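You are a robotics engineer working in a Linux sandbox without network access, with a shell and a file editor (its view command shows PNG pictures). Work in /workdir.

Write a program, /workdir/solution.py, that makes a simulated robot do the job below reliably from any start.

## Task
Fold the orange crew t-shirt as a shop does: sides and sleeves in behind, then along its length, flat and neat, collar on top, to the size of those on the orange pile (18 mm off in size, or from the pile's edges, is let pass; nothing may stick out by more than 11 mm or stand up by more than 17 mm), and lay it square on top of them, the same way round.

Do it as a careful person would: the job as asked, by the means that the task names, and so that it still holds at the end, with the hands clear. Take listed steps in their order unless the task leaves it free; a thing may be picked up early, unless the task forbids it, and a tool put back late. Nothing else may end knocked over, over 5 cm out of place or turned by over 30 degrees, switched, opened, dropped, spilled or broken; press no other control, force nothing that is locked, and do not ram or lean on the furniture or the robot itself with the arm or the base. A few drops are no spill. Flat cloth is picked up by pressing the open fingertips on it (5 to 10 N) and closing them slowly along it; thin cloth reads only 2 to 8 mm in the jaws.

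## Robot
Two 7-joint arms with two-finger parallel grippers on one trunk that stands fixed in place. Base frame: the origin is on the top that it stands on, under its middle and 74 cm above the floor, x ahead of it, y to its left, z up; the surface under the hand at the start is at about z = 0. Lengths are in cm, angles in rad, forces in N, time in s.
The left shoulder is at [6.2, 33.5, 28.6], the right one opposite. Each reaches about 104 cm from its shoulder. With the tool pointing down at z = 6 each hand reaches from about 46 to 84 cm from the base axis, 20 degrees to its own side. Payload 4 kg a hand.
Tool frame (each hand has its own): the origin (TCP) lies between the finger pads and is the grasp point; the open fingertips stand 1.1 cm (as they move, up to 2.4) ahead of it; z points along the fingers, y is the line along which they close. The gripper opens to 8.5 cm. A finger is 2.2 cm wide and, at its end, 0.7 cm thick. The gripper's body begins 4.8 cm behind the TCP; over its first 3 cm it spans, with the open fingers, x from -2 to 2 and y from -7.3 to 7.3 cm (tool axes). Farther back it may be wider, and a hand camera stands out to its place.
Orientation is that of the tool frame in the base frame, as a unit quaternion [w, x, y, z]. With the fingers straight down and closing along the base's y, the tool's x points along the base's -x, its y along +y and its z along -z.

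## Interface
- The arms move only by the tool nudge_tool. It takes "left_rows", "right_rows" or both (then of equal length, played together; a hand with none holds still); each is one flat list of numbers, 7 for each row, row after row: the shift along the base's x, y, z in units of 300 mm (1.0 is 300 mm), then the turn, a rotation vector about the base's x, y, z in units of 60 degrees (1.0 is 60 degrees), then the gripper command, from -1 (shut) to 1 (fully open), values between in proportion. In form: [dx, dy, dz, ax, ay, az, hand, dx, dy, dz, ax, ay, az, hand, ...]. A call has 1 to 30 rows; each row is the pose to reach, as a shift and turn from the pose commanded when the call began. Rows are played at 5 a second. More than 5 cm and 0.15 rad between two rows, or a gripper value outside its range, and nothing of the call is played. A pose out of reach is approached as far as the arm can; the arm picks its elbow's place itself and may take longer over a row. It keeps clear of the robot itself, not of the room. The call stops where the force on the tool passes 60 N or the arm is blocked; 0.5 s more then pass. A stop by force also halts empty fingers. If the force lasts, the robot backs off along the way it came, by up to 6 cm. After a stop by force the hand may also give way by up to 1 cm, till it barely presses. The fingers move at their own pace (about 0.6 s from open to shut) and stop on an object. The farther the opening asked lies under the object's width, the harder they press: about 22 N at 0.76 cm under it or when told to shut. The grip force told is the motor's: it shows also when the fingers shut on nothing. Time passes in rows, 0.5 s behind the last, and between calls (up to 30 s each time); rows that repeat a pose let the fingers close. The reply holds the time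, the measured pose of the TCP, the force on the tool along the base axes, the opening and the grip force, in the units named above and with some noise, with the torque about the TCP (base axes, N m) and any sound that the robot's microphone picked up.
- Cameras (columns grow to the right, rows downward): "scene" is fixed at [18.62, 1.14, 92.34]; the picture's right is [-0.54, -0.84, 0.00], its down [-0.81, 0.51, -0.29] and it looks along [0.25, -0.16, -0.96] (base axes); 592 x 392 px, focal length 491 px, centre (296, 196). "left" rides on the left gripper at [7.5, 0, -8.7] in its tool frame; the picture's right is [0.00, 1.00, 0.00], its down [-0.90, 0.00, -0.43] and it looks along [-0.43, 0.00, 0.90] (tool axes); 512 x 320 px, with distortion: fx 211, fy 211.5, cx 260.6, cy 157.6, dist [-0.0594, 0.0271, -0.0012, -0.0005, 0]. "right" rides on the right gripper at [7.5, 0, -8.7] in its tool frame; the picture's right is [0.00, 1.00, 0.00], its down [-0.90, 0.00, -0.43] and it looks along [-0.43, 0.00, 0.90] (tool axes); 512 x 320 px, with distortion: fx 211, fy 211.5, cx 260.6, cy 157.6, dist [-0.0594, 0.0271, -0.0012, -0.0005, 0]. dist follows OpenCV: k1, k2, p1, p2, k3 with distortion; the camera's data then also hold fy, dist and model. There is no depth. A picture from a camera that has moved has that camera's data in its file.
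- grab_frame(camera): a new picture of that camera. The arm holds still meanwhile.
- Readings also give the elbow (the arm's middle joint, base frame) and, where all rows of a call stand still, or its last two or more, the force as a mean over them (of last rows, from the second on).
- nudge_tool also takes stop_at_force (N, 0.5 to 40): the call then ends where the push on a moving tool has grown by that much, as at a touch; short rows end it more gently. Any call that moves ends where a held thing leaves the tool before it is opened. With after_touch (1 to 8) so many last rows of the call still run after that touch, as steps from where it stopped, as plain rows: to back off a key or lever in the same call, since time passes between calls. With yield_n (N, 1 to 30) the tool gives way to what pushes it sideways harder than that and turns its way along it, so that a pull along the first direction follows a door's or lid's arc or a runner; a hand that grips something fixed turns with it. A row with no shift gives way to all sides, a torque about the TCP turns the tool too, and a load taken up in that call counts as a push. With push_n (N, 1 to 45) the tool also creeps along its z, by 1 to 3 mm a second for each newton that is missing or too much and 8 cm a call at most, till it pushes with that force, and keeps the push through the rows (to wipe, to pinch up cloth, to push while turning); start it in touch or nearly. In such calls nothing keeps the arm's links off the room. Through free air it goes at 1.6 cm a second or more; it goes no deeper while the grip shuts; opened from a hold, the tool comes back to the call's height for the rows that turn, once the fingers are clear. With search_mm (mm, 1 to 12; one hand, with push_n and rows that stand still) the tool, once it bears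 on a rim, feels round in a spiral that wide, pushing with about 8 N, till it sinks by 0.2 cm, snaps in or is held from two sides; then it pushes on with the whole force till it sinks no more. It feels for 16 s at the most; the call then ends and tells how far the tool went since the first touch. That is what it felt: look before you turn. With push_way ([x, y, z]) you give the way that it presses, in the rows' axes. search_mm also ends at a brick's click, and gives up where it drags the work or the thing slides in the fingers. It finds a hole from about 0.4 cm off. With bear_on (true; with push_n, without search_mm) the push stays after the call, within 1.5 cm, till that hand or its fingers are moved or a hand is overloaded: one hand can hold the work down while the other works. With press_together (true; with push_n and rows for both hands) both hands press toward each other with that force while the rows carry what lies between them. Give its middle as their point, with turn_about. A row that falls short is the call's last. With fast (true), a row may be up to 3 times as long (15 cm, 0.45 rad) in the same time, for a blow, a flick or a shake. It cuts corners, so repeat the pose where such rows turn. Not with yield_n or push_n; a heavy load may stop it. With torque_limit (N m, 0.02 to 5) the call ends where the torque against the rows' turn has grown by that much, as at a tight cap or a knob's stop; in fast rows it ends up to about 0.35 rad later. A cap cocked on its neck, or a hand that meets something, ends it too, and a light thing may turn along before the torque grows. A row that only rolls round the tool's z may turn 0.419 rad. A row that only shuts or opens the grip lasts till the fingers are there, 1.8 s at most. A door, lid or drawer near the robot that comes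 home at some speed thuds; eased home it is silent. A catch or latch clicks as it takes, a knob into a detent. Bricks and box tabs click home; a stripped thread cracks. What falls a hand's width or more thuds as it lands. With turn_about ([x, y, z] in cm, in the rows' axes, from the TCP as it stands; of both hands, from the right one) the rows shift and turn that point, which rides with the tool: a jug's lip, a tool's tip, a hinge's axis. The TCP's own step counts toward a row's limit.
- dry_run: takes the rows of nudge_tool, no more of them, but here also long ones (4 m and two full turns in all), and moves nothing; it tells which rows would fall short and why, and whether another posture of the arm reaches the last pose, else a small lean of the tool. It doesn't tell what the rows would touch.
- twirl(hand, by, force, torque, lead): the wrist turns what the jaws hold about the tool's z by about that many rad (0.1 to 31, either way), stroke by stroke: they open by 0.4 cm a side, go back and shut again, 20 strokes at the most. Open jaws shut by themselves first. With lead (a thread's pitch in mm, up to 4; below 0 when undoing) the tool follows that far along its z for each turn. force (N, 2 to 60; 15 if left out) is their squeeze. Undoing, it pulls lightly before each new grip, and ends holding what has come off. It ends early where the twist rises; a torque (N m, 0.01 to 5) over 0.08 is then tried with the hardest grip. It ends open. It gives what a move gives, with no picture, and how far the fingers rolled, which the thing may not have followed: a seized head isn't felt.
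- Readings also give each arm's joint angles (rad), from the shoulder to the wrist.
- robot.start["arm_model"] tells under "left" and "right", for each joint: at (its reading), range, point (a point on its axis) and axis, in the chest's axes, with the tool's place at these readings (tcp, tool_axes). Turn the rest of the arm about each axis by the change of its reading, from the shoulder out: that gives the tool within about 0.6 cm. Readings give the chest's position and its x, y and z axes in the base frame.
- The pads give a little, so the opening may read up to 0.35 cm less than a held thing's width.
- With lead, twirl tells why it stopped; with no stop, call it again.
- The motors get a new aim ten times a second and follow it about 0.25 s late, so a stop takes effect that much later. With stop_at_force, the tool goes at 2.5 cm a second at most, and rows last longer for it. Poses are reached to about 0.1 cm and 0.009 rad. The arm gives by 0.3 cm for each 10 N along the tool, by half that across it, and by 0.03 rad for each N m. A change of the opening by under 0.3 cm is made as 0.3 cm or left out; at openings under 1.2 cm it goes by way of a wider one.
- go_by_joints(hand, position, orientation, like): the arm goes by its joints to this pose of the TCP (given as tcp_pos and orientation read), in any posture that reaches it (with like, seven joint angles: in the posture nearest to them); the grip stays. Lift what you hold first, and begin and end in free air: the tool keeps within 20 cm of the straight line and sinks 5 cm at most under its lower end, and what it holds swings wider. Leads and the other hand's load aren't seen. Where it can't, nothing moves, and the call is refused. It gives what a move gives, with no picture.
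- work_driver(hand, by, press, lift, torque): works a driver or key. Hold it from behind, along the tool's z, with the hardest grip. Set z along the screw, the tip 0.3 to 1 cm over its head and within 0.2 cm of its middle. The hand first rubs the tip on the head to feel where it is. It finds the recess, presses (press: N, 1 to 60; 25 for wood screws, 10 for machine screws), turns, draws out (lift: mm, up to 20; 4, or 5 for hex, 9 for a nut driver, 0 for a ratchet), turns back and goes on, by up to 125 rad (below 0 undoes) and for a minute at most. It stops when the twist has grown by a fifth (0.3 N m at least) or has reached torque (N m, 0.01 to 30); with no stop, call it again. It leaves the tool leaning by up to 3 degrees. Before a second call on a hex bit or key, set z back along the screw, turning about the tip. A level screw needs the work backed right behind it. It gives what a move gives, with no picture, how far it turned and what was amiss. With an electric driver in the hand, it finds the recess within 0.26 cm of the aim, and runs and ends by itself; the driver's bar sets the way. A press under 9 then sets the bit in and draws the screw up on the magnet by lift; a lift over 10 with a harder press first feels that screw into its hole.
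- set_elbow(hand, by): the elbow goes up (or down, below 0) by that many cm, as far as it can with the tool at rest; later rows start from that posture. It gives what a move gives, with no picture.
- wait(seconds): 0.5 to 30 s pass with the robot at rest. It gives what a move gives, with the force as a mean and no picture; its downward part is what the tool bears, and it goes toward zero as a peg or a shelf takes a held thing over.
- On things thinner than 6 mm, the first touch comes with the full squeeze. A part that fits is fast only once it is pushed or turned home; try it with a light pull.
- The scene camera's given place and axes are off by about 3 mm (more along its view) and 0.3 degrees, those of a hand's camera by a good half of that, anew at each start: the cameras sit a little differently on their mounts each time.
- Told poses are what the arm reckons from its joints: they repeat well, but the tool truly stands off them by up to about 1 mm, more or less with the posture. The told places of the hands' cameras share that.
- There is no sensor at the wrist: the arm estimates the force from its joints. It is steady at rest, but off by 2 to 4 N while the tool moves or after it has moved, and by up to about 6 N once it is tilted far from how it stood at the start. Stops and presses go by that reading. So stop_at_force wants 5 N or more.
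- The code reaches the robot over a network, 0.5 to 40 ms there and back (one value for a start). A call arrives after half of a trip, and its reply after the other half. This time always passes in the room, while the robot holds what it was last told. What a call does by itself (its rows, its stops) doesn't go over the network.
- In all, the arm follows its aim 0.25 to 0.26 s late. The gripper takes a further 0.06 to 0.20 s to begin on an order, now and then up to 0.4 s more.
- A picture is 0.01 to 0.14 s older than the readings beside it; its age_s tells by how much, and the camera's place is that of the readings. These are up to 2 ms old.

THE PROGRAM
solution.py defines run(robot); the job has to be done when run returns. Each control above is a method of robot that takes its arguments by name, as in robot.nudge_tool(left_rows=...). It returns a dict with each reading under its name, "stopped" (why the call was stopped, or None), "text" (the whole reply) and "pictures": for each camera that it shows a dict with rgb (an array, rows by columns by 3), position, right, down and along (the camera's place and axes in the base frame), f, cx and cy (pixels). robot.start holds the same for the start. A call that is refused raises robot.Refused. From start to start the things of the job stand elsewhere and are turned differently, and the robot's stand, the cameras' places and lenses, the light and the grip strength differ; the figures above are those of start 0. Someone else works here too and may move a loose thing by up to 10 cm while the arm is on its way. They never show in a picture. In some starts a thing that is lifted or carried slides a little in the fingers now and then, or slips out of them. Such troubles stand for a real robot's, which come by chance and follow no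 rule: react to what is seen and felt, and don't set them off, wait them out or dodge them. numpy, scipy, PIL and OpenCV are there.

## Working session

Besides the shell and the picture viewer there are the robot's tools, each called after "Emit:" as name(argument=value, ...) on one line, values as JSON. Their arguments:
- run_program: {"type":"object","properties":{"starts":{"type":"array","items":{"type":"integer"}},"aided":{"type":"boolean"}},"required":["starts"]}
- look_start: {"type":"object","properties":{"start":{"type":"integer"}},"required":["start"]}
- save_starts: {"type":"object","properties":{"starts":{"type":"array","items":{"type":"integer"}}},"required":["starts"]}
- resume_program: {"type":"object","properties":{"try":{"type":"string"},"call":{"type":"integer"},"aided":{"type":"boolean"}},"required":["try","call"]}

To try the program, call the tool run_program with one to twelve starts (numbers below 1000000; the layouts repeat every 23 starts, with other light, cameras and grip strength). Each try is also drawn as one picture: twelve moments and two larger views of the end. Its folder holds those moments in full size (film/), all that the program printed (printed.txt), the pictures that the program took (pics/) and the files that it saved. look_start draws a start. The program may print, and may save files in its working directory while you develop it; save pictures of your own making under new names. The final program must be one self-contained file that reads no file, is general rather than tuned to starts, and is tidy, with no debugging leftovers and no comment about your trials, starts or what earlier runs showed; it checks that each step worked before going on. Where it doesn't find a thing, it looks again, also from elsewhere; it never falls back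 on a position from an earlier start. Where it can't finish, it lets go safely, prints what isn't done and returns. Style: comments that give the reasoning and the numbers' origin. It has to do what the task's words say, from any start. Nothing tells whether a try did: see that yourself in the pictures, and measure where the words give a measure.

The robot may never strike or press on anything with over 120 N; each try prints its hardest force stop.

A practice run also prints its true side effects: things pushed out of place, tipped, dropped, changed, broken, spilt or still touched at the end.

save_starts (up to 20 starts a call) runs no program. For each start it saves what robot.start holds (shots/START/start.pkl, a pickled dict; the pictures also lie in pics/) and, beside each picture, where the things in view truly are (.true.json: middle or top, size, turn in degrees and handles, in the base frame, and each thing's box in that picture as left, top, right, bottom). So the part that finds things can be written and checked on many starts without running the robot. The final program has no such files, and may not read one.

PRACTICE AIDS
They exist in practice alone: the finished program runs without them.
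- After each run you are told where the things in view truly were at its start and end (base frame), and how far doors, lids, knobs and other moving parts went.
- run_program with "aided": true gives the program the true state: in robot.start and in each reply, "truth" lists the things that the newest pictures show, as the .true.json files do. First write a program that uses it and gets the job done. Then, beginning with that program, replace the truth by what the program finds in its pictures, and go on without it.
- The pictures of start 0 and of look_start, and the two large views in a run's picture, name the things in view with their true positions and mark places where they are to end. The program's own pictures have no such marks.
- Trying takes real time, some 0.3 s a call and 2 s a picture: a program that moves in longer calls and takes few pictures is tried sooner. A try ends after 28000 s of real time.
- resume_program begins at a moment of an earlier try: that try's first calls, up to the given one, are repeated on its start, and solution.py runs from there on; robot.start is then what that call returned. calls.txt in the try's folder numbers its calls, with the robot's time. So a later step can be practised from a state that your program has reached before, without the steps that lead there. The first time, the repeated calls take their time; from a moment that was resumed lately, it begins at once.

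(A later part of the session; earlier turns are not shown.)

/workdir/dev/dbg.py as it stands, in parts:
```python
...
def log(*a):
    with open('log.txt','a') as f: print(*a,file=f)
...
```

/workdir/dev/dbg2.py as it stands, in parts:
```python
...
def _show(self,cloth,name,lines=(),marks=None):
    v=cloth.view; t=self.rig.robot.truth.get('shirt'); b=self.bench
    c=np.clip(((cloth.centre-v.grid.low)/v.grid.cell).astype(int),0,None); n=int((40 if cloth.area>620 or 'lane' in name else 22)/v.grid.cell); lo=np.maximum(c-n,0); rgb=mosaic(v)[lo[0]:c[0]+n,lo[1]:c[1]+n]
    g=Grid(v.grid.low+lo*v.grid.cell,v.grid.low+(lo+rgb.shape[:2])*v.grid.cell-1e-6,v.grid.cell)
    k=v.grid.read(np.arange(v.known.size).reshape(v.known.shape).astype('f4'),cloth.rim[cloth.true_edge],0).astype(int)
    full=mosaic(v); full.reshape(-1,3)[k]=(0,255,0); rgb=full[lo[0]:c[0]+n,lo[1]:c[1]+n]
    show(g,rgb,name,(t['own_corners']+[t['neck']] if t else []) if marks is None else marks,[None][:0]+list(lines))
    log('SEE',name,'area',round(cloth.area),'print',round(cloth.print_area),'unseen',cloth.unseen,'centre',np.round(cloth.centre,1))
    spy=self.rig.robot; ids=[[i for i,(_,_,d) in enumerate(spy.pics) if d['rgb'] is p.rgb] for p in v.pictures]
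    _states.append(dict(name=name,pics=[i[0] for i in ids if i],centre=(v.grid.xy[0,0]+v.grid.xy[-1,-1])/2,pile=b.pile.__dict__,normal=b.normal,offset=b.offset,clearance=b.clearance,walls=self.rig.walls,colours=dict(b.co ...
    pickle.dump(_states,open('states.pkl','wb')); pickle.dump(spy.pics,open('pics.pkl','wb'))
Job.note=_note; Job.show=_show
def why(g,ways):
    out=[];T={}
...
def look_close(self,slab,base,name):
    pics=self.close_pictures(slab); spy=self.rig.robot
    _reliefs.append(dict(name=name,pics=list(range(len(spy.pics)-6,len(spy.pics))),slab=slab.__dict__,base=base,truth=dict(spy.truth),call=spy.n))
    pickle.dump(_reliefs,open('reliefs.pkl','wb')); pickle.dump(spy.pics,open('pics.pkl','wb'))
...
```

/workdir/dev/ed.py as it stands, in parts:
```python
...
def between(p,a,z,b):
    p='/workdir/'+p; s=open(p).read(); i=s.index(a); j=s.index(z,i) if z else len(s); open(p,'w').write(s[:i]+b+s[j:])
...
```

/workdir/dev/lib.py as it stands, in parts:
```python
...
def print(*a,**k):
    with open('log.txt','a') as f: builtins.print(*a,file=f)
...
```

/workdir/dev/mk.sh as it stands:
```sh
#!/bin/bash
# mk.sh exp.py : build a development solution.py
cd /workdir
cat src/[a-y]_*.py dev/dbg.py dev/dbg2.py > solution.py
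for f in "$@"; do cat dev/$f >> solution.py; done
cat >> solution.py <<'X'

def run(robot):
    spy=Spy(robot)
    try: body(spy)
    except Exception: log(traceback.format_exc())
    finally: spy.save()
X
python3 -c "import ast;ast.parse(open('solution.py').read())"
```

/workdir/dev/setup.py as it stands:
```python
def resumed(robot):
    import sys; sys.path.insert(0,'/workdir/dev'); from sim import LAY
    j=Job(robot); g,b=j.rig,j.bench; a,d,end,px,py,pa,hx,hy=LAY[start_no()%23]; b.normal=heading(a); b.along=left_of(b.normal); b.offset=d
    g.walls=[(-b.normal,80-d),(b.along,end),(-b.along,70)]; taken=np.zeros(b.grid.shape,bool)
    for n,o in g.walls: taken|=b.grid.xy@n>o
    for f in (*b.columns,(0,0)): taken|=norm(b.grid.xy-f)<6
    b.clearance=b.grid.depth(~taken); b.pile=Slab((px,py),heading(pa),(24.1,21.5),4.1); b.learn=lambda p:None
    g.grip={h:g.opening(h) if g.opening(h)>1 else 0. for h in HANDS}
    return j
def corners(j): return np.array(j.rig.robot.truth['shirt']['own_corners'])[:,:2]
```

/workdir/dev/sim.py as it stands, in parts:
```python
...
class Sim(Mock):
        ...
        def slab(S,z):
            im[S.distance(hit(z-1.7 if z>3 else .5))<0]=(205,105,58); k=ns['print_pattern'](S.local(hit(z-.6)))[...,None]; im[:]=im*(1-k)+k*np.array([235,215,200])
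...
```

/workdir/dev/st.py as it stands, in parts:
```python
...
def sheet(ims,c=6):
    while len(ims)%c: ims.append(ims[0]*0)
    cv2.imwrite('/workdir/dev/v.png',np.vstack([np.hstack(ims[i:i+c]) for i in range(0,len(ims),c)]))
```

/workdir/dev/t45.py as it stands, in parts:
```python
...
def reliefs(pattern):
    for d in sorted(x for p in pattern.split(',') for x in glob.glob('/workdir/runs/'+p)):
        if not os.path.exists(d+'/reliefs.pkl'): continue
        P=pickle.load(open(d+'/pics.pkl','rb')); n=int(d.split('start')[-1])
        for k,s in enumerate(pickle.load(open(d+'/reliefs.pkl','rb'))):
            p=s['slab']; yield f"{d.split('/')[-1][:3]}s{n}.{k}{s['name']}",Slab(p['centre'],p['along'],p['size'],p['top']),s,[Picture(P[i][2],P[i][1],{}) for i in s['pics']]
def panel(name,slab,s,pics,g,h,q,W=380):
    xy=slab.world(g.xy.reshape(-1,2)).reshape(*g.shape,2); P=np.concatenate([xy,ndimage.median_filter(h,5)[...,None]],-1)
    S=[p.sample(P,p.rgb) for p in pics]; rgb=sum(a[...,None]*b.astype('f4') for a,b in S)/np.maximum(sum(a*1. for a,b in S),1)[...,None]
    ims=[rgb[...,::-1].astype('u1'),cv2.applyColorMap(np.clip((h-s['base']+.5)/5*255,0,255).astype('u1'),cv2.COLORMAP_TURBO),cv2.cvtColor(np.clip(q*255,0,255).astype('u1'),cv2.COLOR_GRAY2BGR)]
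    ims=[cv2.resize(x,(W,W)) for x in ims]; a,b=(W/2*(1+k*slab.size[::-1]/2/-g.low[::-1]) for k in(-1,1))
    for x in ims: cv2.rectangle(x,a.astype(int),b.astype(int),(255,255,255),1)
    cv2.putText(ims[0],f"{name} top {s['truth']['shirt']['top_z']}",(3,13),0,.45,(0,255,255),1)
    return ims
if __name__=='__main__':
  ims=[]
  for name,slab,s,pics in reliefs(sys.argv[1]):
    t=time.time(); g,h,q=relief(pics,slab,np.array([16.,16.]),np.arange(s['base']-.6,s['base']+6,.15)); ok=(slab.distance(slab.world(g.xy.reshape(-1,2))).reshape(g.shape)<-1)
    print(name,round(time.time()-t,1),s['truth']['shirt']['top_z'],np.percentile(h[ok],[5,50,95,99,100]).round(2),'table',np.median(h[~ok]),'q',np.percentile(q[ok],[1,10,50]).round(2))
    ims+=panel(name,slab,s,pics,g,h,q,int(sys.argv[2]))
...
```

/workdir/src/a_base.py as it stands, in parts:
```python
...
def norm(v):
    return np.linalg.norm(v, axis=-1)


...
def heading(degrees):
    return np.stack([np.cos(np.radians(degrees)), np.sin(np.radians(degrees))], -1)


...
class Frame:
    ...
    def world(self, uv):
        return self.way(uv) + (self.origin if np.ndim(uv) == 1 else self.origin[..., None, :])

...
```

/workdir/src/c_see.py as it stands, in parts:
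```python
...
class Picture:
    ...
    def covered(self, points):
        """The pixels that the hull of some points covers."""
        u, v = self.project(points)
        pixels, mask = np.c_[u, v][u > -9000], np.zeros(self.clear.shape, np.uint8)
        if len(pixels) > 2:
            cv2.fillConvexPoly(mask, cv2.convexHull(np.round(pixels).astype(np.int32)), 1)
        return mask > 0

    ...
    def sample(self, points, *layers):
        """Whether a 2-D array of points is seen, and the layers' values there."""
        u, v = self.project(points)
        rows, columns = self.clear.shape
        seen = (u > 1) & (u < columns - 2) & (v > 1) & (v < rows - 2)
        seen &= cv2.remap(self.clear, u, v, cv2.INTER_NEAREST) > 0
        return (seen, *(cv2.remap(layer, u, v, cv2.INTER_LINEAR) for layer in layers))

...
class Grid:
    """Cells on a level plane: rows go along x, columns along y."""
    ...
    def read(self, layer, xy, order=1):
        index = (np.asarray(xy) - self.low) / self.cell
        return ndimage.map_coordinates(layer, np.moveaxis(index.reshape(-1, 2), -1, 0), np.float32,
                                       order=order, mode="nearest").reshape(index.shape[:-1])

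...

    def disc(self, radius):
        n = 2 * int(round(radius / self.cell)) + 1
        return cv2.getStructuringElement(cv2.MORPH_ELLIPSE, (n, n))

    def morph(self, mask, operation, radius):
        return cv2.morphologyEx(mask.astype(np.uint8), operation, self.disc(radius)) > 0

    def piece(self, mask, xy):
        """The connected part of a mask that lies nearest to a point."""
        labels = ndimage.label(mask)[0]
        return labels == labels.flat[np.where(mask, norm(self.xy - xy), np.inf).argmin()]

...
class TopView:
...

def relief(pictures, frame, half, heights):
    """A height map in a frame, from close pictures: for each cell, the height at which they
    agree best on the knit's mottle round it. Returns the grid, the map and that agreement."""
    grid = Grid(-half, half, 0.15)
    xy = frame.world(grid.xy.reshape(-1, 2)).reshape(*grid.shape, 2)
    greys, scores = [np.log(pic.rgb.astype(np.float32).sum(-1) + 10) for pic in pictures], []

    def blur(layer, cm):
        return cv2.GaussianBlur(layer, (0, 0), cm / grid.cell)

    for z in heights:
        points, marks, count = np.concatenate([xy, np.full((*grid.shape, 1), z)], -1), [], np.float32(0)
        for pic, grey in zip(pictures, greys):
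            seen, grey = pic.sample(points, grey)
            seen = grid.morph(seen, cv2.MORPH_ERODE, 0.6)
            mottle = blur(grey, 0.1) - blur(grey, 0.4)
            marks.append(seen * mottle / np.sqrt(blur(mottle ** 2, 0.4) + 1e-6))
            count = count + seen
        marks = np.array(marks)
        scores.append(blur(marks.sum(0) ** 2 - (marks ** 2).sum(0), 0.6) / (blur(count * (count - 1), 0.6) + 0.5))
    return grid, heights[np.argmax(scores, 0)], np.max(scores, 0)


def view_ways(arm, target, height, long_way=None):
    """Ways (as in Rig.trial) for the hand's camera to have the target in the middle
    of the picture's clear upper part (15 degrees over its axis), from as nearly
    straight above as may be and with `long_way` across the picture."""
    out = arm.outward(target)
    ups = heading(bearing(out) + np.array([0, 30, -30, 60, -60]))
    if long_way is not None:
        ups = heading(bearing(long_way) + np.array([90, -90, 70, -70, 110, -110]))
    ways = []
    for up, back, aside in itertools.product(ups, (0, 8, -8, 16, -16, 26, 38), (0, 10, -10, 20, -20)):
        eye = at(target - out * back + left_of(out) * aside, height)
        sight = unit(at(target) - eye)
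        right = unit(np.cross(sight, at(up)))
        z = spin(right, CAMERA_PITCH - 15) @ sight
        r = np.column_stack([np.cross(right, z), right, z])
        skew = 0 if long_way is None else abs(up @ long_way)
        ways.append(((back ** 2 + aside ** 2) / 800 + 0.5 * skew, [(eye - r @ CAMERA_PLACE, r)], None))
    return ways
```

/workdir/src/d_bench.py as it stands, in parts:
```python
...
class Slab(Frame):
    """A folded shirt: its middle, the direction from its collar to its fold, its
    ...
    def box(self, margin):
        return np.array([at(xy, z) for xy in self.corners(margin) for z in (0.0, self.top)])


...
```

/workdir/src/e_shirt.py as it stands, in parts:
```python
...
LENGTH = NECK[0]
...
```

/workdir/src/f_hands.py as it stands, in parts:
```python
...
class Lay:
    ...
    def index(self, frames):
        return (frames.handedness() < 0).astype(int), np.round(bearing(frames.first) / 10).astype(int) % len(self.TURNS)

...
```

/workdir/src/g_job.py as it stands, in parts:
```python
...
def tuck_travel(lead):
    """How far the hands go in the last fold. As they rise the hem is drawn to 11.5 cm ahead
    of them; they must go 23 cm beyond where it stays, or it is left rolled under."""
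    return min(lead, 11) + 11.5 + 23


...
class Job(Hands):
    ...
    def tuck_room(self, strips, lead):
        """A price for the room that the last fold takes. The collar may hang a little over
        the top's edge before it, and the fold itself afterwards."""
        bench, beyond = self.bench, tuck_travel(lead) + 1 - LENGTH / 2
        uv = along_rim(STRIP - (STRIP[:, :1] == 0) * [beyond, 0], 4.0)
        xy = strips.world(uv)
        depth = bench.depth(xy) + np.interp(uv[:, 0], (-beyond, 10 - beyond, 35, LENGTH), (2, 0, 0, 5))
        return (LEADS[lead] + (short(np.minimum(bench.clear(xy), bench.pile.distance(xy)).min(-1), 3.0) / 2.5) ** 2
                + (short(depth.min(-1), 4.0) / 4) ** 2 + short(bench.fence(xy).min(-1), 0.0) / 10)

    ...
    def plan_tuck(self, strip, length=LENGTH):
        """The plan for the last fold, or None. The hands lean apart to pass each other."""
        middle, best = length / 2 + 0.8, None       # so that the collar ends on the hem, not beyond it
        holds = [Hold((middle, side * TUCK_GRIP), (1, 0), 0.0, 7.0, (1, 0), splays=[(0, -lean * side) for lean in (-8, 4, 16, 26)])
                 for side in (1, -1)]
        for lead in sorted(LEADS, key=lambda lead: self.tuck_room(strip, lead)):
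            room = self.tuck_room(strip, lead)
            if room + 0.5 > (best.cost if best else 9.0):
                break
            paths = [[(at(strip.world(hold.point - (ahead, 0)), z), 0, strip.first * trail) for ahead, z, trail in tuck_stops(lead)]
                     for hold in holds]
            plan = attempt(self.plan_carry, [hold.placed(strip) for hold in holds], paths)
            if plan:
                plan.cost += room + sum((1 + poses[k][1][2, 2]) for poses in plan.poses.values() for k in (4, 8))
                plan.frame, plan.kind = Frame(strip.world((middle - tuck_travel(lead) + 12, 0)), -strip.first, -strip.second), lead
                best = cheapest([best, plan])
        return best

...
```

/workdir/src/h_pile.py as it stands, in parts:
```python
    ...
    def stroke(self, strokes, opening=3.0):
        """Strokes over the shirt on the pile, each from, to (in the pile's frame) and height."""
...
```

View /workdir/dev/v.png

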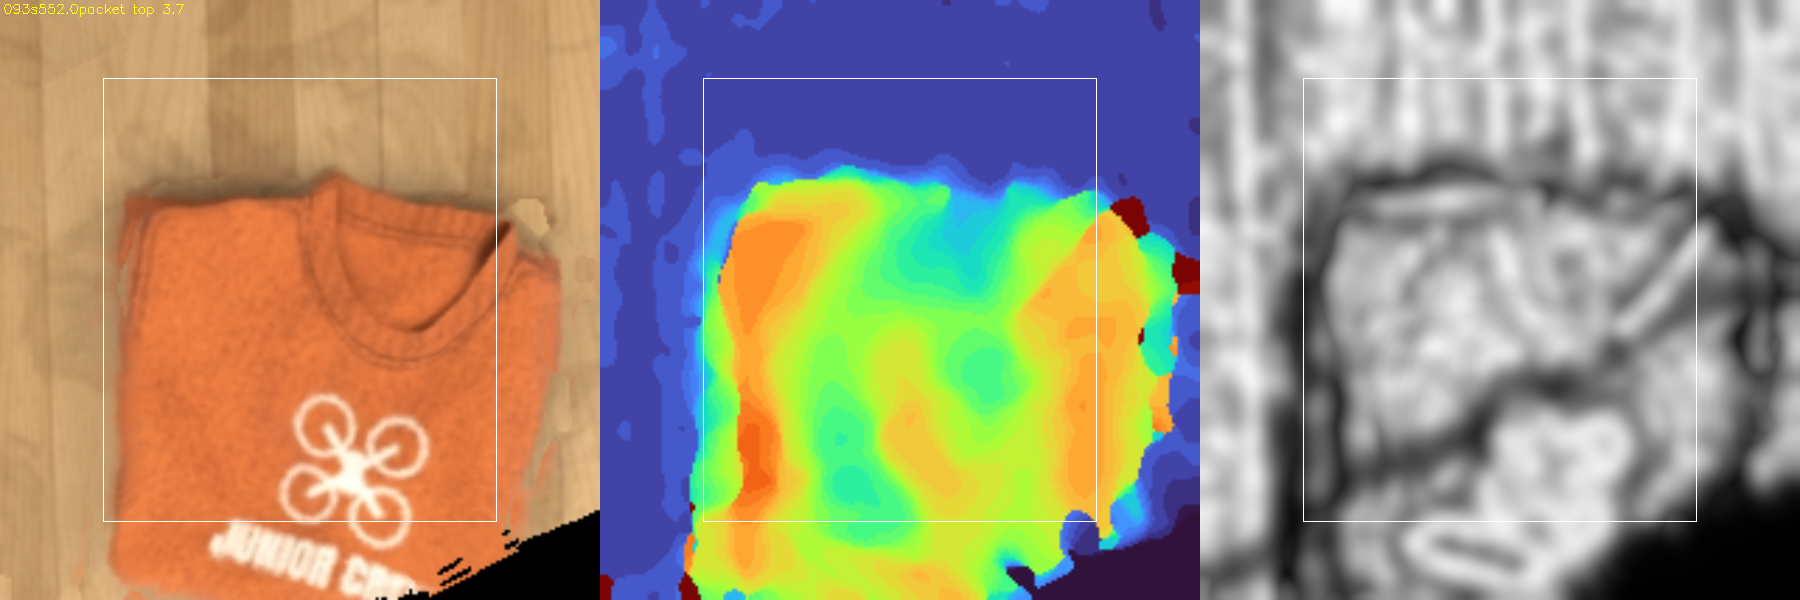

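```bash
cd /workdir; grep -nE "NOTE pull" -A22 runs/088_start568/log.txt | cut -c1-150;  grep -nE "NOTE pull" -A22 runs/088_start563/log.txt | cut -c1-150; grep -E "NOTE pile" runs/088_start56[38]/log.txt; tail -3 runs/088_start568/calls.txt | cut -c1-200
```

```text
178:NOTE pull 0.7 cpu 116
179-#139 go_by  t=349.1 real=6 l:[56.5, 40.4, 11.6] F[0.0, 1.4, 0.5] o8.53 
180-#140 pic[29] left  [[44.2, 30.0, 0.1], [51.4, 40.2, 0.1], [45.7, 31.8, 1.7], [48.0, 36.2, 1.3]] [42.1, 38.2, 0.2] 0.26 4.3
181-#141 nudge  t=350.8 real=8 l:[56.3, 40.1, 2.7] F[-0.7, 0.5, 1.3] o6.84 
182-#142 nudge  t=352.3 real=21 l:[54.6, 38.1, 3.2] F[3.6, 3.1, 13.5] o0.72 
183-#143 nudge  t=356.3 real=51 l:[71.4, 60.0, 7.8] F[-1.4, 0.4, 5.4] o0.68 
184-#144 nudge  t=357.6 real=14 l:[72.8, 61.6, 7.4] F[-0.7, -2.5, 3.3] o5.04 
185-#145 nudge  t=358.5 real=8 l:[73.8, 63.1, 12.9] F[-1.2, -0.3, -0.5] o5.0 
186-#146 nudge  t=359.4 real=4 l:[73.2, 62.2, 18.4] F[-1.3, 0.6, 0.0] o8.5 
187-#147 go_by  t=361.8 real=2 l:[76.6, 54.7, 17.6] F[-1.5, 1.1, -0.5] o8.5 
188-#148 nudge  t=368.4 real=72 l:[63.8, 57.1, 9.2] F[-0.4, 0.1, 0.2] o3.02 
189-#149 nudge  t=374.9 real=70 l:[71.3, 43.6, 7.1] F[-1.9, -1.4, 9.2] o3.02 
190-#150 nudge  t=377.8 real=16 l:[71.2, 43.7, 17.3] F[-1.1, -0.4, 1.2] o8.53 
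191-#151 go_by  t=380.3 real=3 l:[62.1, 55.1, 32.1] F[0.4, -0.3, 0.4] o8.53 
192-#152 pic[30] left  [[55.2, 48.8, 2.5], [67.2, 64.8, 4.3], [62.5, 53.8, 5.6], [64.5, 58.2, 5.2]] [60.3, 61.6, 4.4] 0.28 8.4
193-TRUTH c [ 0.1 -0.5] top 8.4 corners [[9.7, -11.5], [9.8, 9.3], [-8.6, 11.6], [-11.1, -9.1]] own [[-6.9, -11.6], [-7.0, 8.4], [-4.1, -3.2], [-5.1, 
194-NOTE onpile [-0.1, 1.6, -1.4, 0.9] [1.1, 1.6] [0.5, 1.0] -6.5 0.92 cpu 117
195-RESULT done
196-#153 wait  t=381.4 real=2 l:[62.1, 55.1, 32.0] F[0.4, -0.4, 0.4] o8.53 r:[48.0, -33.0, 35.0] F[-0.6, 0.7, -1.2] o8.53 
197-END real 2206 sim 381.4
250:NOTE pull 0.04 cpu 124
251-#198 go_by  t=451.7 real=4 l:[44.2, 30.8, 11.4] F[0.4, -0.9, -0.8] o8.51 
252-#199 pic[38] left  [[31.9, 17.7, 0.1], [34.8, 29.3, 0.3], [33.5, 20.4, 2.3], [36.5, 25.4, 2.7]] [31.8, 28.0, 0.2] 0.26 3.7
253-#200 nudge  t=453.4 real=7 l:[44.2, 30.7, 2.5] F[0.1, 0.0, -0.4] o6.8 
254-#201 nudge  t=455.0 real=21 l:[43.1, 27.9, 3.0] F[2.7, 1.0, 14.5] o0.72 
255-#202 nudge  t=458.9 real=46 l:[57.1, 53.0, 7.7] F[2.2, -0.1, -1.1] o0.68 
256-#203 nudge  t=460.2 real=15 l:[58.1, 54.7, 6.3] F[0.5, -2.0, -0.2] o5.09 
257-#204 nudge  t=461.2 real=9 l:[58.8, 56.2, 11.9] F[0.7, -1.1, -1.8] o5.05 
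258-#205 nudge  t=462.1 real=2 l:[58.4, 55.3, 17.3] F[1.3, -1.0, -2.2] o8.51 
259-#206 go_by  t=464.9 real=3 l:[62.6, 48.0, 17.6] F[1.0, 0.6, -1.5] o8.51 
260-#207 nudge  t=471.9 real=61 l:[49.1, 48.4, 9.4] F[0.7, -1.2, -0.4] o3.0 
261-#208 nudge  t=478.4 real=53 l:[58.5, 36.3, 7.3] F[-0.3, -2.4, 9.6] o3.08 
262-#209 nudge  t=481.3 real=11 l:[58.4, 36.4, 17.6] F[1.9, -0.4, -1.3] o8.51 
263-#210 go_by  t=483.3 real=2 l:[47.8, 47.4, 32.0] F[0.0, 0.0, -1.0] o8.51 
264-#211 pic[39] left  [[40.6, 42.7, 5.1], [50.8, 52.0, 4.3], [47.0, 44.2, 5.9], [50.5, 48.9, 6.3]] [45.7, 53.1, 4.3] 0.26 8.3
265-TRUTH c [ 1.  -0.4] top 8.3 corners [[11.6, -9.9], [8.7, 9.2], [-9.0, 10.4], [-6.8, -12.2]] own [[-9.4, -9.1], [-4.8, 3.9], [-4.5, -4.8], [-3.6, 1
266-NOTE onpile [-1.4, 1.3, -0.2, 0.5] [1.2, 1.3] [1.2, 1.0] -0.5 0.93 cpu 125
267-RESULT done
268-#212 wait  t=484.4 real=1 l:[47.8, 47.4, 32.1] F[-0.1, -0.1, -0.9] o8.51 r:[21.6, 2.7, 48.2] F[-2.1, -0.7, 0.1] o8.51 
269-END real 2485 sim 484.4
runs/088_start563/log.txt:NOTE pile [53.4, 46.0] -29.2 [23.7, 21.4] 4.2 0.9729798 cpu 3
runs/088_start563/log.txt:NOTE pile [53.4, 46.0] -29.11 [23.7, 21.4] 4.2 0.9753864 cpu 121
runs/088_start568/log.txt:NOTE pile [67.8, 54.0] -38.26 [23.7, 21.4] 4.0 0.9380799 cpu 2
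runs/088_start568/log.txt:NOTE pile [67.8, 54.0] -38.22 [23.7, 21.4] 4.0 0.9456746 cpu 115
151 380.3 s go_by_joints
152 380.3 s grab_frame
153 381.4 s wait
```

```bash
cd /workdir; export OMP_NUM_THREADS=1; python3 - <<'X'
import sys; sys.path.insert(0,'dev'); from ed import *
sub(G,'tuck_travel(lead) + 1 - LENGTH / 2','tuck_travel(lead) + 3 - LENGTH / 2')
sub(G,'middle - tuck_travel(lead) + 12, 0','middle - tuck_travel(lead) + 7, 0')
s=open('dev/dbg2.py').read().replace("pickle.dump(spy.pics,open('pics.pkl','wb'))\nJob.look_close","pickle.dump(spy.pics,open('pics.pkl','wb'))\n    return pics\nJob.look_close"); open('dev/dbg2.py','w').write(s)
X
cat > dev/exp23.py <<'X'
def humps(j,name):
    pile=j.bench.pile; pics=j.look_close(Slab(pile.centre,pile.first,pile.size,pile.top+2.3),pile.top,name)
    g,h,q=relief(pics,pile,np.array([16.,16.]),np.arange(-.6,pile.top+6,.15))
    h=ndimage.median_filter(h,9)*(np.abs(g.xy)<pile.size/2-.5).all(-1)*(q>.3); out=[]
    log('PEAK',name,h.max().round(2),j.rig.robot.truth['shirt']['top_z'])
    while h.max()>pile.top+3.2 and len(out)<5:
        uv=g.xy.reshape(-1,2)[h.argmax()]; out.append(uv); log('  hump',uv.round(1),h.max().round(2)); h=h*(norm(g.xy-uv)>4)
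    return out
def body(robot):
    j=resumed(robot); j.rig.block=j.bench.pile=Slab((67.8,54.),heading(-38.2),(23.7,21.4),4.0)
    for k in range(4):
        H=humps(j,f'pats{k}')
        if k<3 and H: j.stroke([(uv,uv,.2) for uv in H])
X
dev/mk.sh setup.py exp23.py
```

```text
(no output)
```

Emit:
resume_program(try="088_start568", call=146, aided=true)

```text
start 568: the program ran to its end; ended at 417 s after 56 calls; force stops 0; side effects: none; picture: runs/094_start568/film.png
truly, at the start (base frame, cm): orange crew t-shirt middle [46.8, 30.3, 3.0], its own corners (two of the hem, then the upper outer ends) [[50.9, 23.4, 0.2], [49.6, 31.6, 0.5], [53.7, 35.6, 0.1], [44.5, 20.1, 0.1]], the middle of its top edge [41.5, 39.0, 0.9], 18% lying open; folded orange t-shirt middle [67.7, 53.9, 3.1], turned 53.0 degrees; folded orange t-shirt middle [66.1, 54.0, 1.0], turned 50.0 degrees
truly, at the end (base frame, cm): orange crew t-shirt middle [67.1, 53.2, 5.4], its own corners (two of the hem, then the upper outer ends) [[54.8, 49.1, 2.2], [67.0, 64.6, 4.3], [62.3, 53.7, 5.6], [64.3, 58.0, 5.5]], the middle of its top edge [60.0, 61.4, 4.4], 27% lying open; folded orange t-shirt middle [67.7, 53.9, 3.1], turned 53.0 degrees; folded orange t-shirt middle [66.1, 54.0, 1.0], turned 50.0 degrees
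```

```bash
cd /workdir/dev; export OMP_NUM_THREADS=1; grep -E "PEAK|hump|Error|Trouble|END" ../runs/094*/log.txt; python3 t45.py '094*' 320
```

```text
PEAK pats0 8.85 9.6
  hump [2.  7.3] 8.85
  hump [-4.   8.9] 8.7
  hump [5.2 4.7] 8.25
  hump [-7.  -9.2] 7.8
  hump [ -2.9 -10.1] 7.8
PEAK pats1 7.05 7.7
PEAK pats2 6.9 7.7
PEAK pats3 6.9 7.7
END real 123 sim 417.2
094s568.0pats0 0.9 9.6 [4.   6.1  8.35 8.8  9.85] table 6.474999999999998 q [0.11 0.26 0.51]
094s568.1pats1 0.7 7.7 [4.15 6.1  6.85 7.   9.7 ] table 6.249999999999998 q [0.15 0.35 0.64]
094s568.2pats2 0.8 7.7 [4.15 6.1  6.7  6.85 9.85] table 6.099999999999998 q [0.13 0.35 0.62]
094s568.3pats3 0.8 7.7 [4.3  6.1  6.7  6.85 9.85] table 6.099999999999998 q [0.15 0.36 0.64]
```

View /workdir/dev/v.png

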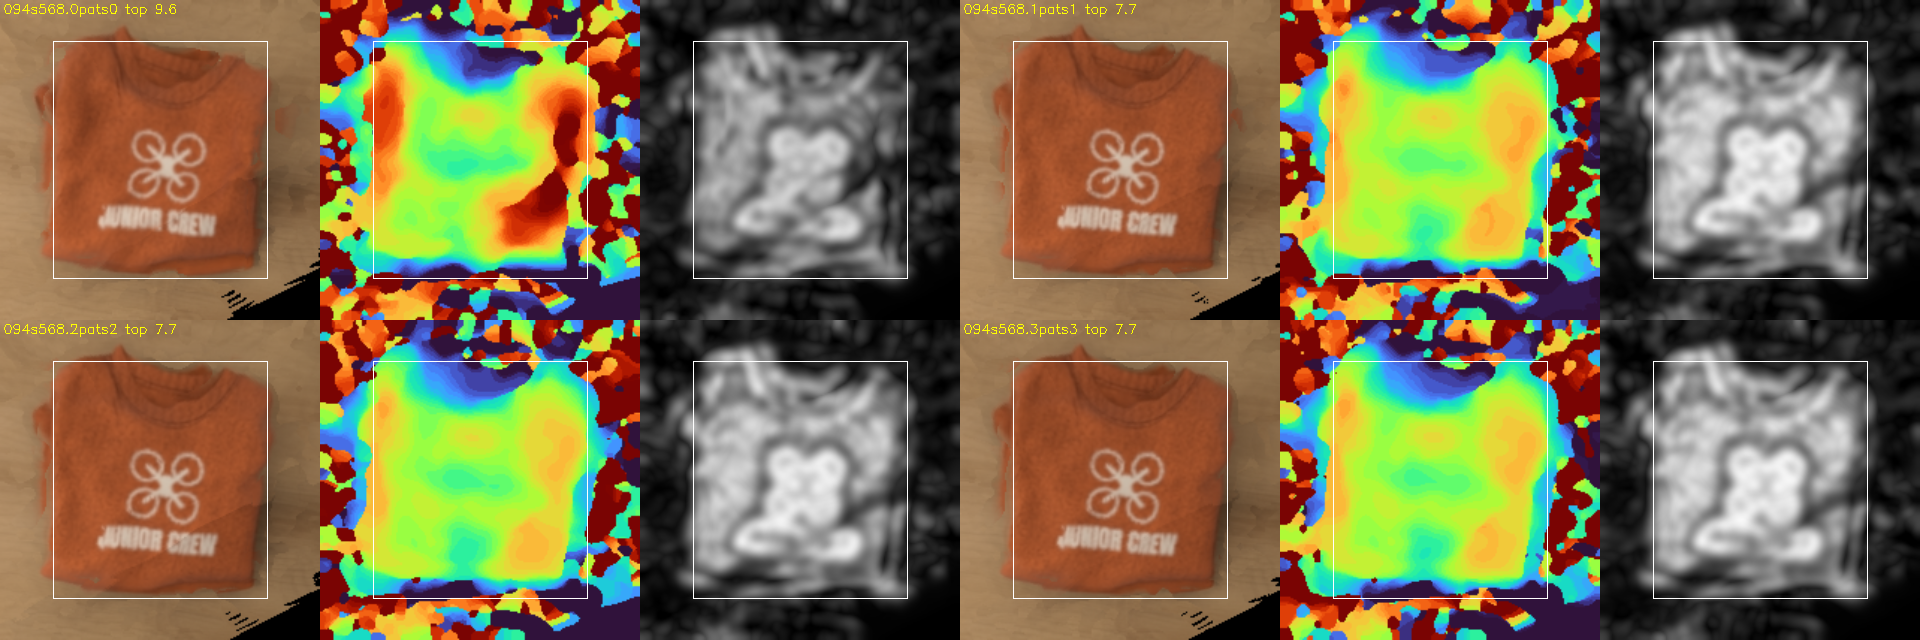

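```bash
cd /workdir/dev; export OMP_NUM_THREADS=1; python3 - <<'X'
s=open('t45.py').read()
s=s.replace("np.arange(s['base']-.6,s['base']+6,.15)); ok=","np.arange(-1.5,s['base']+6,.15)); far=(np.abs(g.xy)>slab.size/2+2.5).any(-1)&(q>.3); ok=")
s=s.replace("np.array([16.,16.])","np.array([18.,18.])").replace("'table',np.median(h[~ok])","'table',np.percentile(h[far],[25,50,75]).round(2),far.sum()")
s=s.replace("np.clip((h-s['base']+.5)/5*255,0,255)","np.clip((h+.5)/(s['base']+5)*255,0,255)")
open('t45.py','w').write(s)
X
python3 t45.py '094*' 480; python3 - <<'X'
import pickle
P=pickle.load(open('/workdir/runs/094_start568/pics.pkl','rb'))
for p in P[:6]: print(p[2]['position'],p[2]['along'])
X
```

```text
094s568.0pats0 1.7 9.6 [3.9  6.15 8.4  8.7  9.9 ] table [-0.6  -0.45  0.15] 16034 q [0.11 0.26 0.51]
094s568.1pats1 1.4 7.7 [4.2  6.15 6.9  6.9  9.9 ] table [-0.3  -0.3  -0.15] 18106 q [0.14 0.35 0.64]
094s568.2pats2 1.3 7.7 [4.05 6.   6.75 6.9  9.9 ] table [-0.45 -0.45 -0.3 ] 17607 q [0.14 0.35 0.62]
094s568.3pats3 1.4 7.7 [4.2  6.   6.75 6.9  9.9 ] table [-0.45 -0.3  -0.3 ] 18060 q [0.15 0.36 0.64]
[64.5  62.8  33.18] [-0.2542  0.052  -0.9657]
[63.03 54.86 33.25] [-0.2531  0.0546 -0.9659]
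[61.42 47.01 33.16] [-0.2544  0.0544 -0.9656]
[71.19 45.2  33.33] [-0.2543  0.0519 -0.9658]
[72.79 53.01 33.21] [-0.2563  0.0493 -0.9654]
[74.35 60.82 33.3 ] [-0.2559  0.0496 -0.9655]
```

View /workdir/dev/v.png

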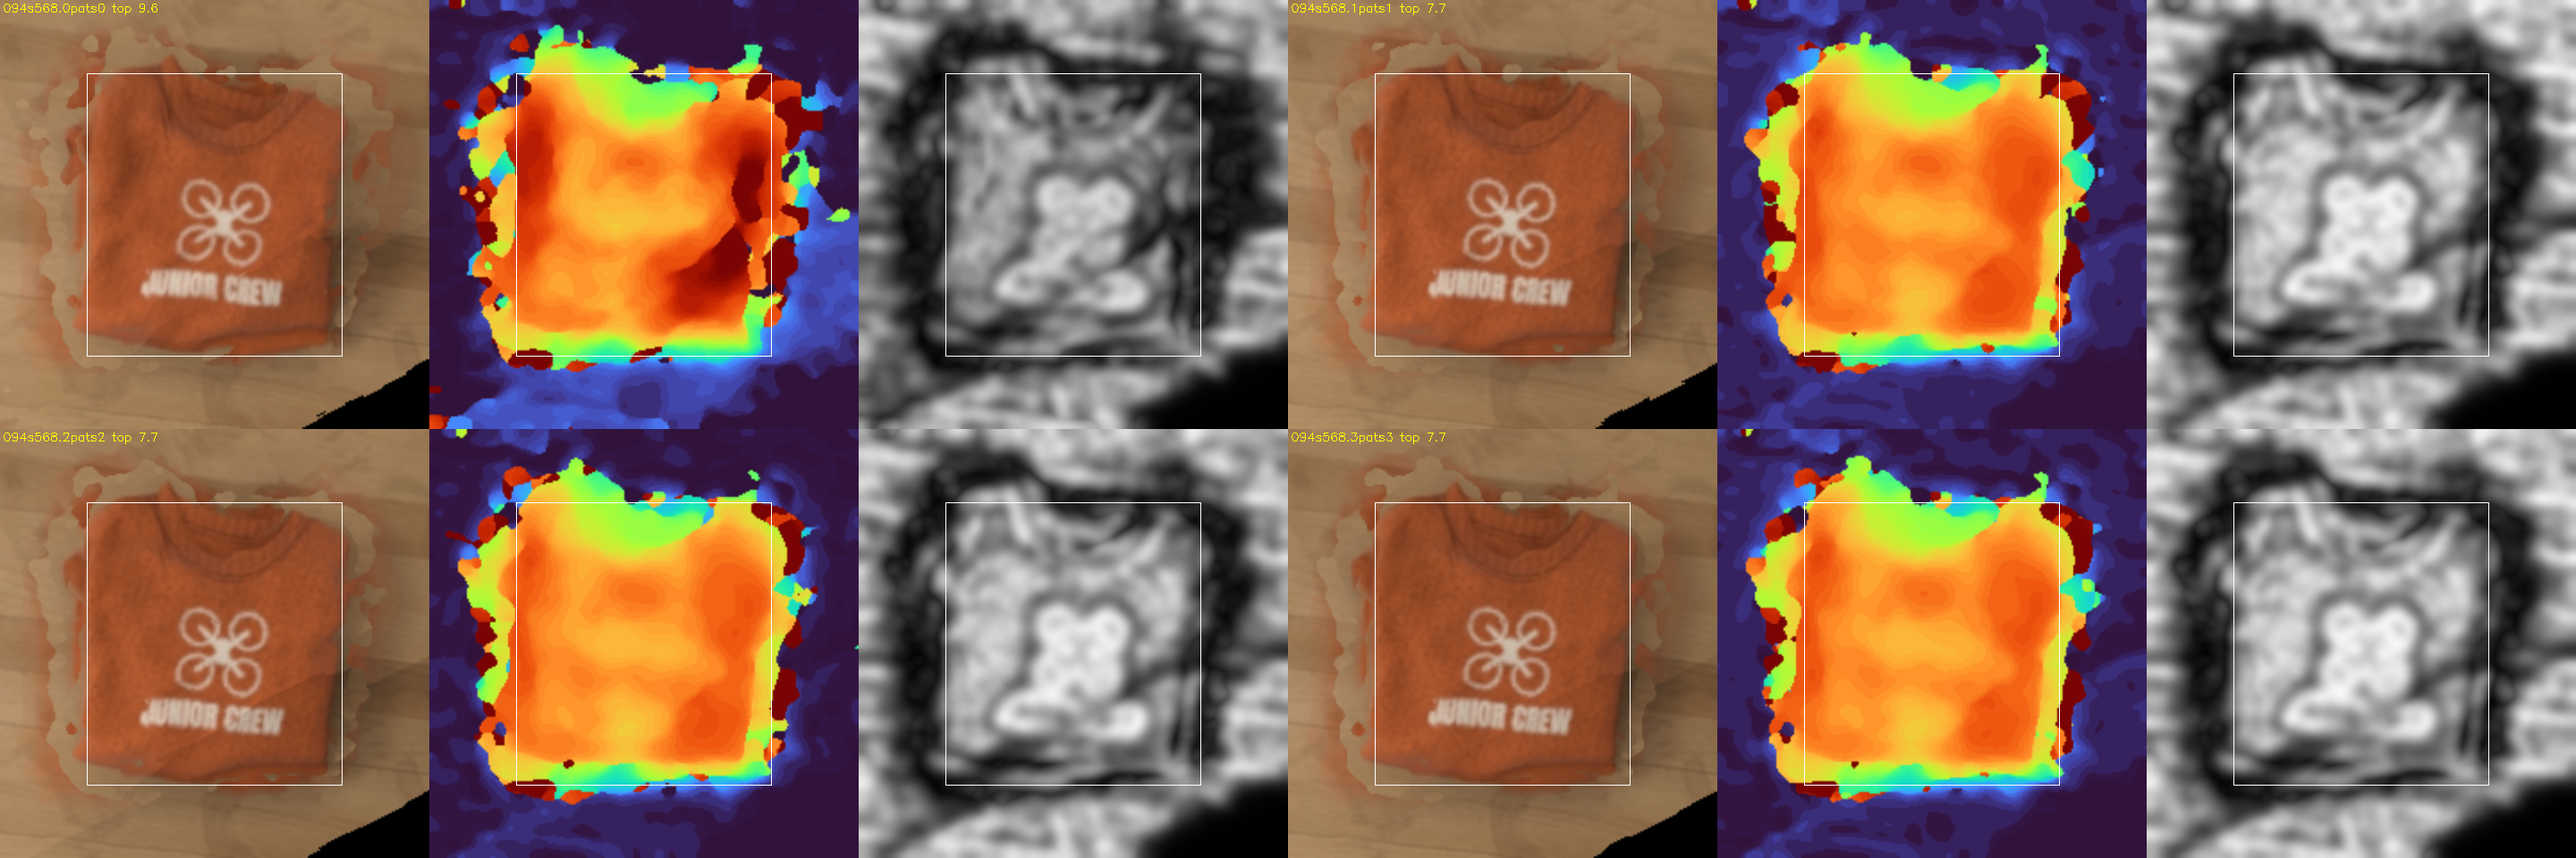

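```bash
cd /workdir; export OMP_NUM_THREADS=1; python3 - <<'X'
import sys; sys.path.insert(0,'dev'); from ed import *
between(C,'def relief(pictures','def view_ways(arm','''class Relief:
    """A height map of a folded shirt in its slab's frame, from close pictures: for each cell,
    the height at which they agree best on the knit's mottle round it."""

    def __init__(self, pictures, bench, slab):
        self.pictures, self.slab = pictures, slab
        self.greys = [np.log(pic.rgb.astype(np.float32).sum(-1) + 10) for pic in pictures]
        # The told poses are a millimetre off; the grain of the top round the shirt tells how.
        grid, shifts = Grid((-25, -25), (25, 25), 0.15), np.zeros((len(pictures), 2))
        marks = self.mottle(grid, 0.0, shifts, slab.box(2.5))[0] * (bench.room(slab.world(grid.xy)) > 1)
        for k in range(len(pictures)):
            match = cv2.matchTemplate(marks[k], marks[1][6:-6, 6:-6], cv2.TM_CCORR)
            match = ndimage.zoom(match, 121 / 13)
            shifts[k] = (np.array(np.unravel_index(match.argmax(), match.shape)) / 10 - 6) * grid.cell
        self.grid = grid = Grid(-slab.size / 2 - 3, slab.size / 2 + 3, 0.15)
        heights, scores = np.arange(0.0, slab.top + 4, 0.1), []
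        for z in heights:
            marks, count = self.mottle(grid, z, shifts - shifts.mean(0))
            pairs = marks.sum(0) ** 2 - (marks ** 2).sum(0)
            scores.append(grid.blur(pairs, 0.6) / (grid.blur(count * (count - 1), 0.6) + 0.5))
        self.agreement = np.max(scores, 0)
        self.height = ndimage.median_filter(heights[np.argmax(scores, 0)] * (self.agreement > 0.25), 7)
        self.shifts = shifts

    def mottle(self, grid, z, shifts, ignore=None):
        """Each picture's fine pattern at a height, of unit strength, and how many show a cell."""
        marks, count = [], np.float32(0)
        for pic, grey, shift in zip(self.pictures, self.greys, shifts):
            points = np.concatenate([self.slab.world(grid.xy + shift), np.full((*grid.shape, 1), z)], -1)
            seen, grey = pic.sample(points, grey)
            if ignore is not None:
                seen &= pic.sample(points, pic.covered(ignore).astype(np.float32))[1] < 0.5
            seen = grid.morph(seen, cv2.MORPH_ERODE, 0.6)
            fine = grid.blur(grey, 0.1) - grid.blur(grey, 0.4)
            marks.append(seen * fine / np.sqrt(grid.blur(fine ** 2, 0.4) + 1e-6))
            count = count + seen
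        return np.array(marks), count

    def humps(self, over):
        """The places and heights of what stands up over a height, the highest first."""
        uv, found = self.grid.xy.reshape(-1, 2), []
        height = self.height.ravel() * (np.abs(uv) < self.slab.size / 2).all(1)
        while height.max() > over:
            found.append((uv[height.argmax()], height.max()))
            height = height * (norm(uv - found[-1][0]) > 4)
        return found

    def edges(self, over):
        """How far what is higher than `over` reaches toward the fold and toward either side."""
        grid = self.grid
        body = grid.morph(grid.morph(self.height > over, cv2.MORPH_CLOSE, 0.6), cv2.MORPH_OPEN, 1.5)
        u, v = np.moveaxis(grid.xy * grid.piece(body, (0, 0))[..., None], -1, 0)
        middle = np.abs(grid.xy) < 8
        return np.array([np.percentile(reach, 80) for reach in (
            u.max(0)[middle[0, :, 1]], v.max(1)[middle[:, 0, 0]], (-v).max(1)[middle[:, 0, 0]])])


''')
sub(C,'''    def disc(self, radius):''','''    def blur(self, layer, cm):
        return cv2.GaussianBlur(layer, (0, 0), cm / self.cell)

    def disc(self, radius):''')
s=open('dev/t45.py').read()
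s=s[:s.index("if __name__")]+'''class B:
    def room(s,xy): return 5+0*xy[...,0]
if __name__=='__main__':
  ims=[]
  for name,slab,s,pics in reliefs(sys.argv[1]):
    if len(sys.argv)>3 and not re.search(sys.argv[3],name): continue
    t=time.time(); R=Relief(pics,B(),slab); base=s['base']; H=R.humps(base+2.5)
    print(name,round(time.time()-t,1),'true',s['truth']['shirt']['top_z'],[(uv.round().tolist(),round(float(h),1)) for uv,h in H[:3]],'edges',(R.edges(base+1.)-slab.size[[0,1,1]]/2).round(1),'q',np.median(R.agreement[30:-30,30:-30]).round(2),abs(R.shifts).max().round(2),flush=True)
    ims+=panel(name,slab,s,pics,R.grid,R.height,R.agreement,int(sys.argv[2]))[:2]
  sheet(ims,4 if len(ims)<9 else 8)
'''
s=s.replace("np.clip((h+.5)/(s['base']+5)*255,0,255)","np.clip((h-s['base']+.5)/5*255,0,255)")
open('dev/t45.py','w').write(s)
X
cd dev; python3 t45.py '093*,094*' 240
```

```text
093s552.0packet 1.6 true 3.7 [([7.0, -8.0], 3.5), ([-4.0, -7.0], 3.3), ([11.0, -8.0], 3.3)] edges [ 3.   2.9 -0.3] q 0.68 0.09
094s568.0pats0 2.4 true 9.6 [([2.0, 7.0], 9.1), ([-4.0, 9.0], 9.0), ([5.0, 5.0], 8.3)] edges [-2.1 -0.8  0.4] q 0.6 0.22
094s568.1pats1 2.6 true 7.7 [([-8.0, -10.0], 7.3), ([-4.0, 9.0], 7.2), ([-2.0, -11.0], 7.2)] edges [-1.5 -0.1  1.2] q 0.67 0.09
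094s568.2pats2 2.4 true 7.7 [([-8.0, -10.0], 7.4), ([-4.0, 9.0], 7.2), ([-2.0, -11.0], 7.2)] edges [-1.3  0.1  1.3] q 0.67 0.21
094s568.3pats3 2.4 true 7.7 [([-8.0, -10.0], 7.3), ([-3.0, -11.0], 7.3), ([-4.0, 9.0], 7.2)] edges [-1.5  0.2  1.3] q 0.67 0.18
```

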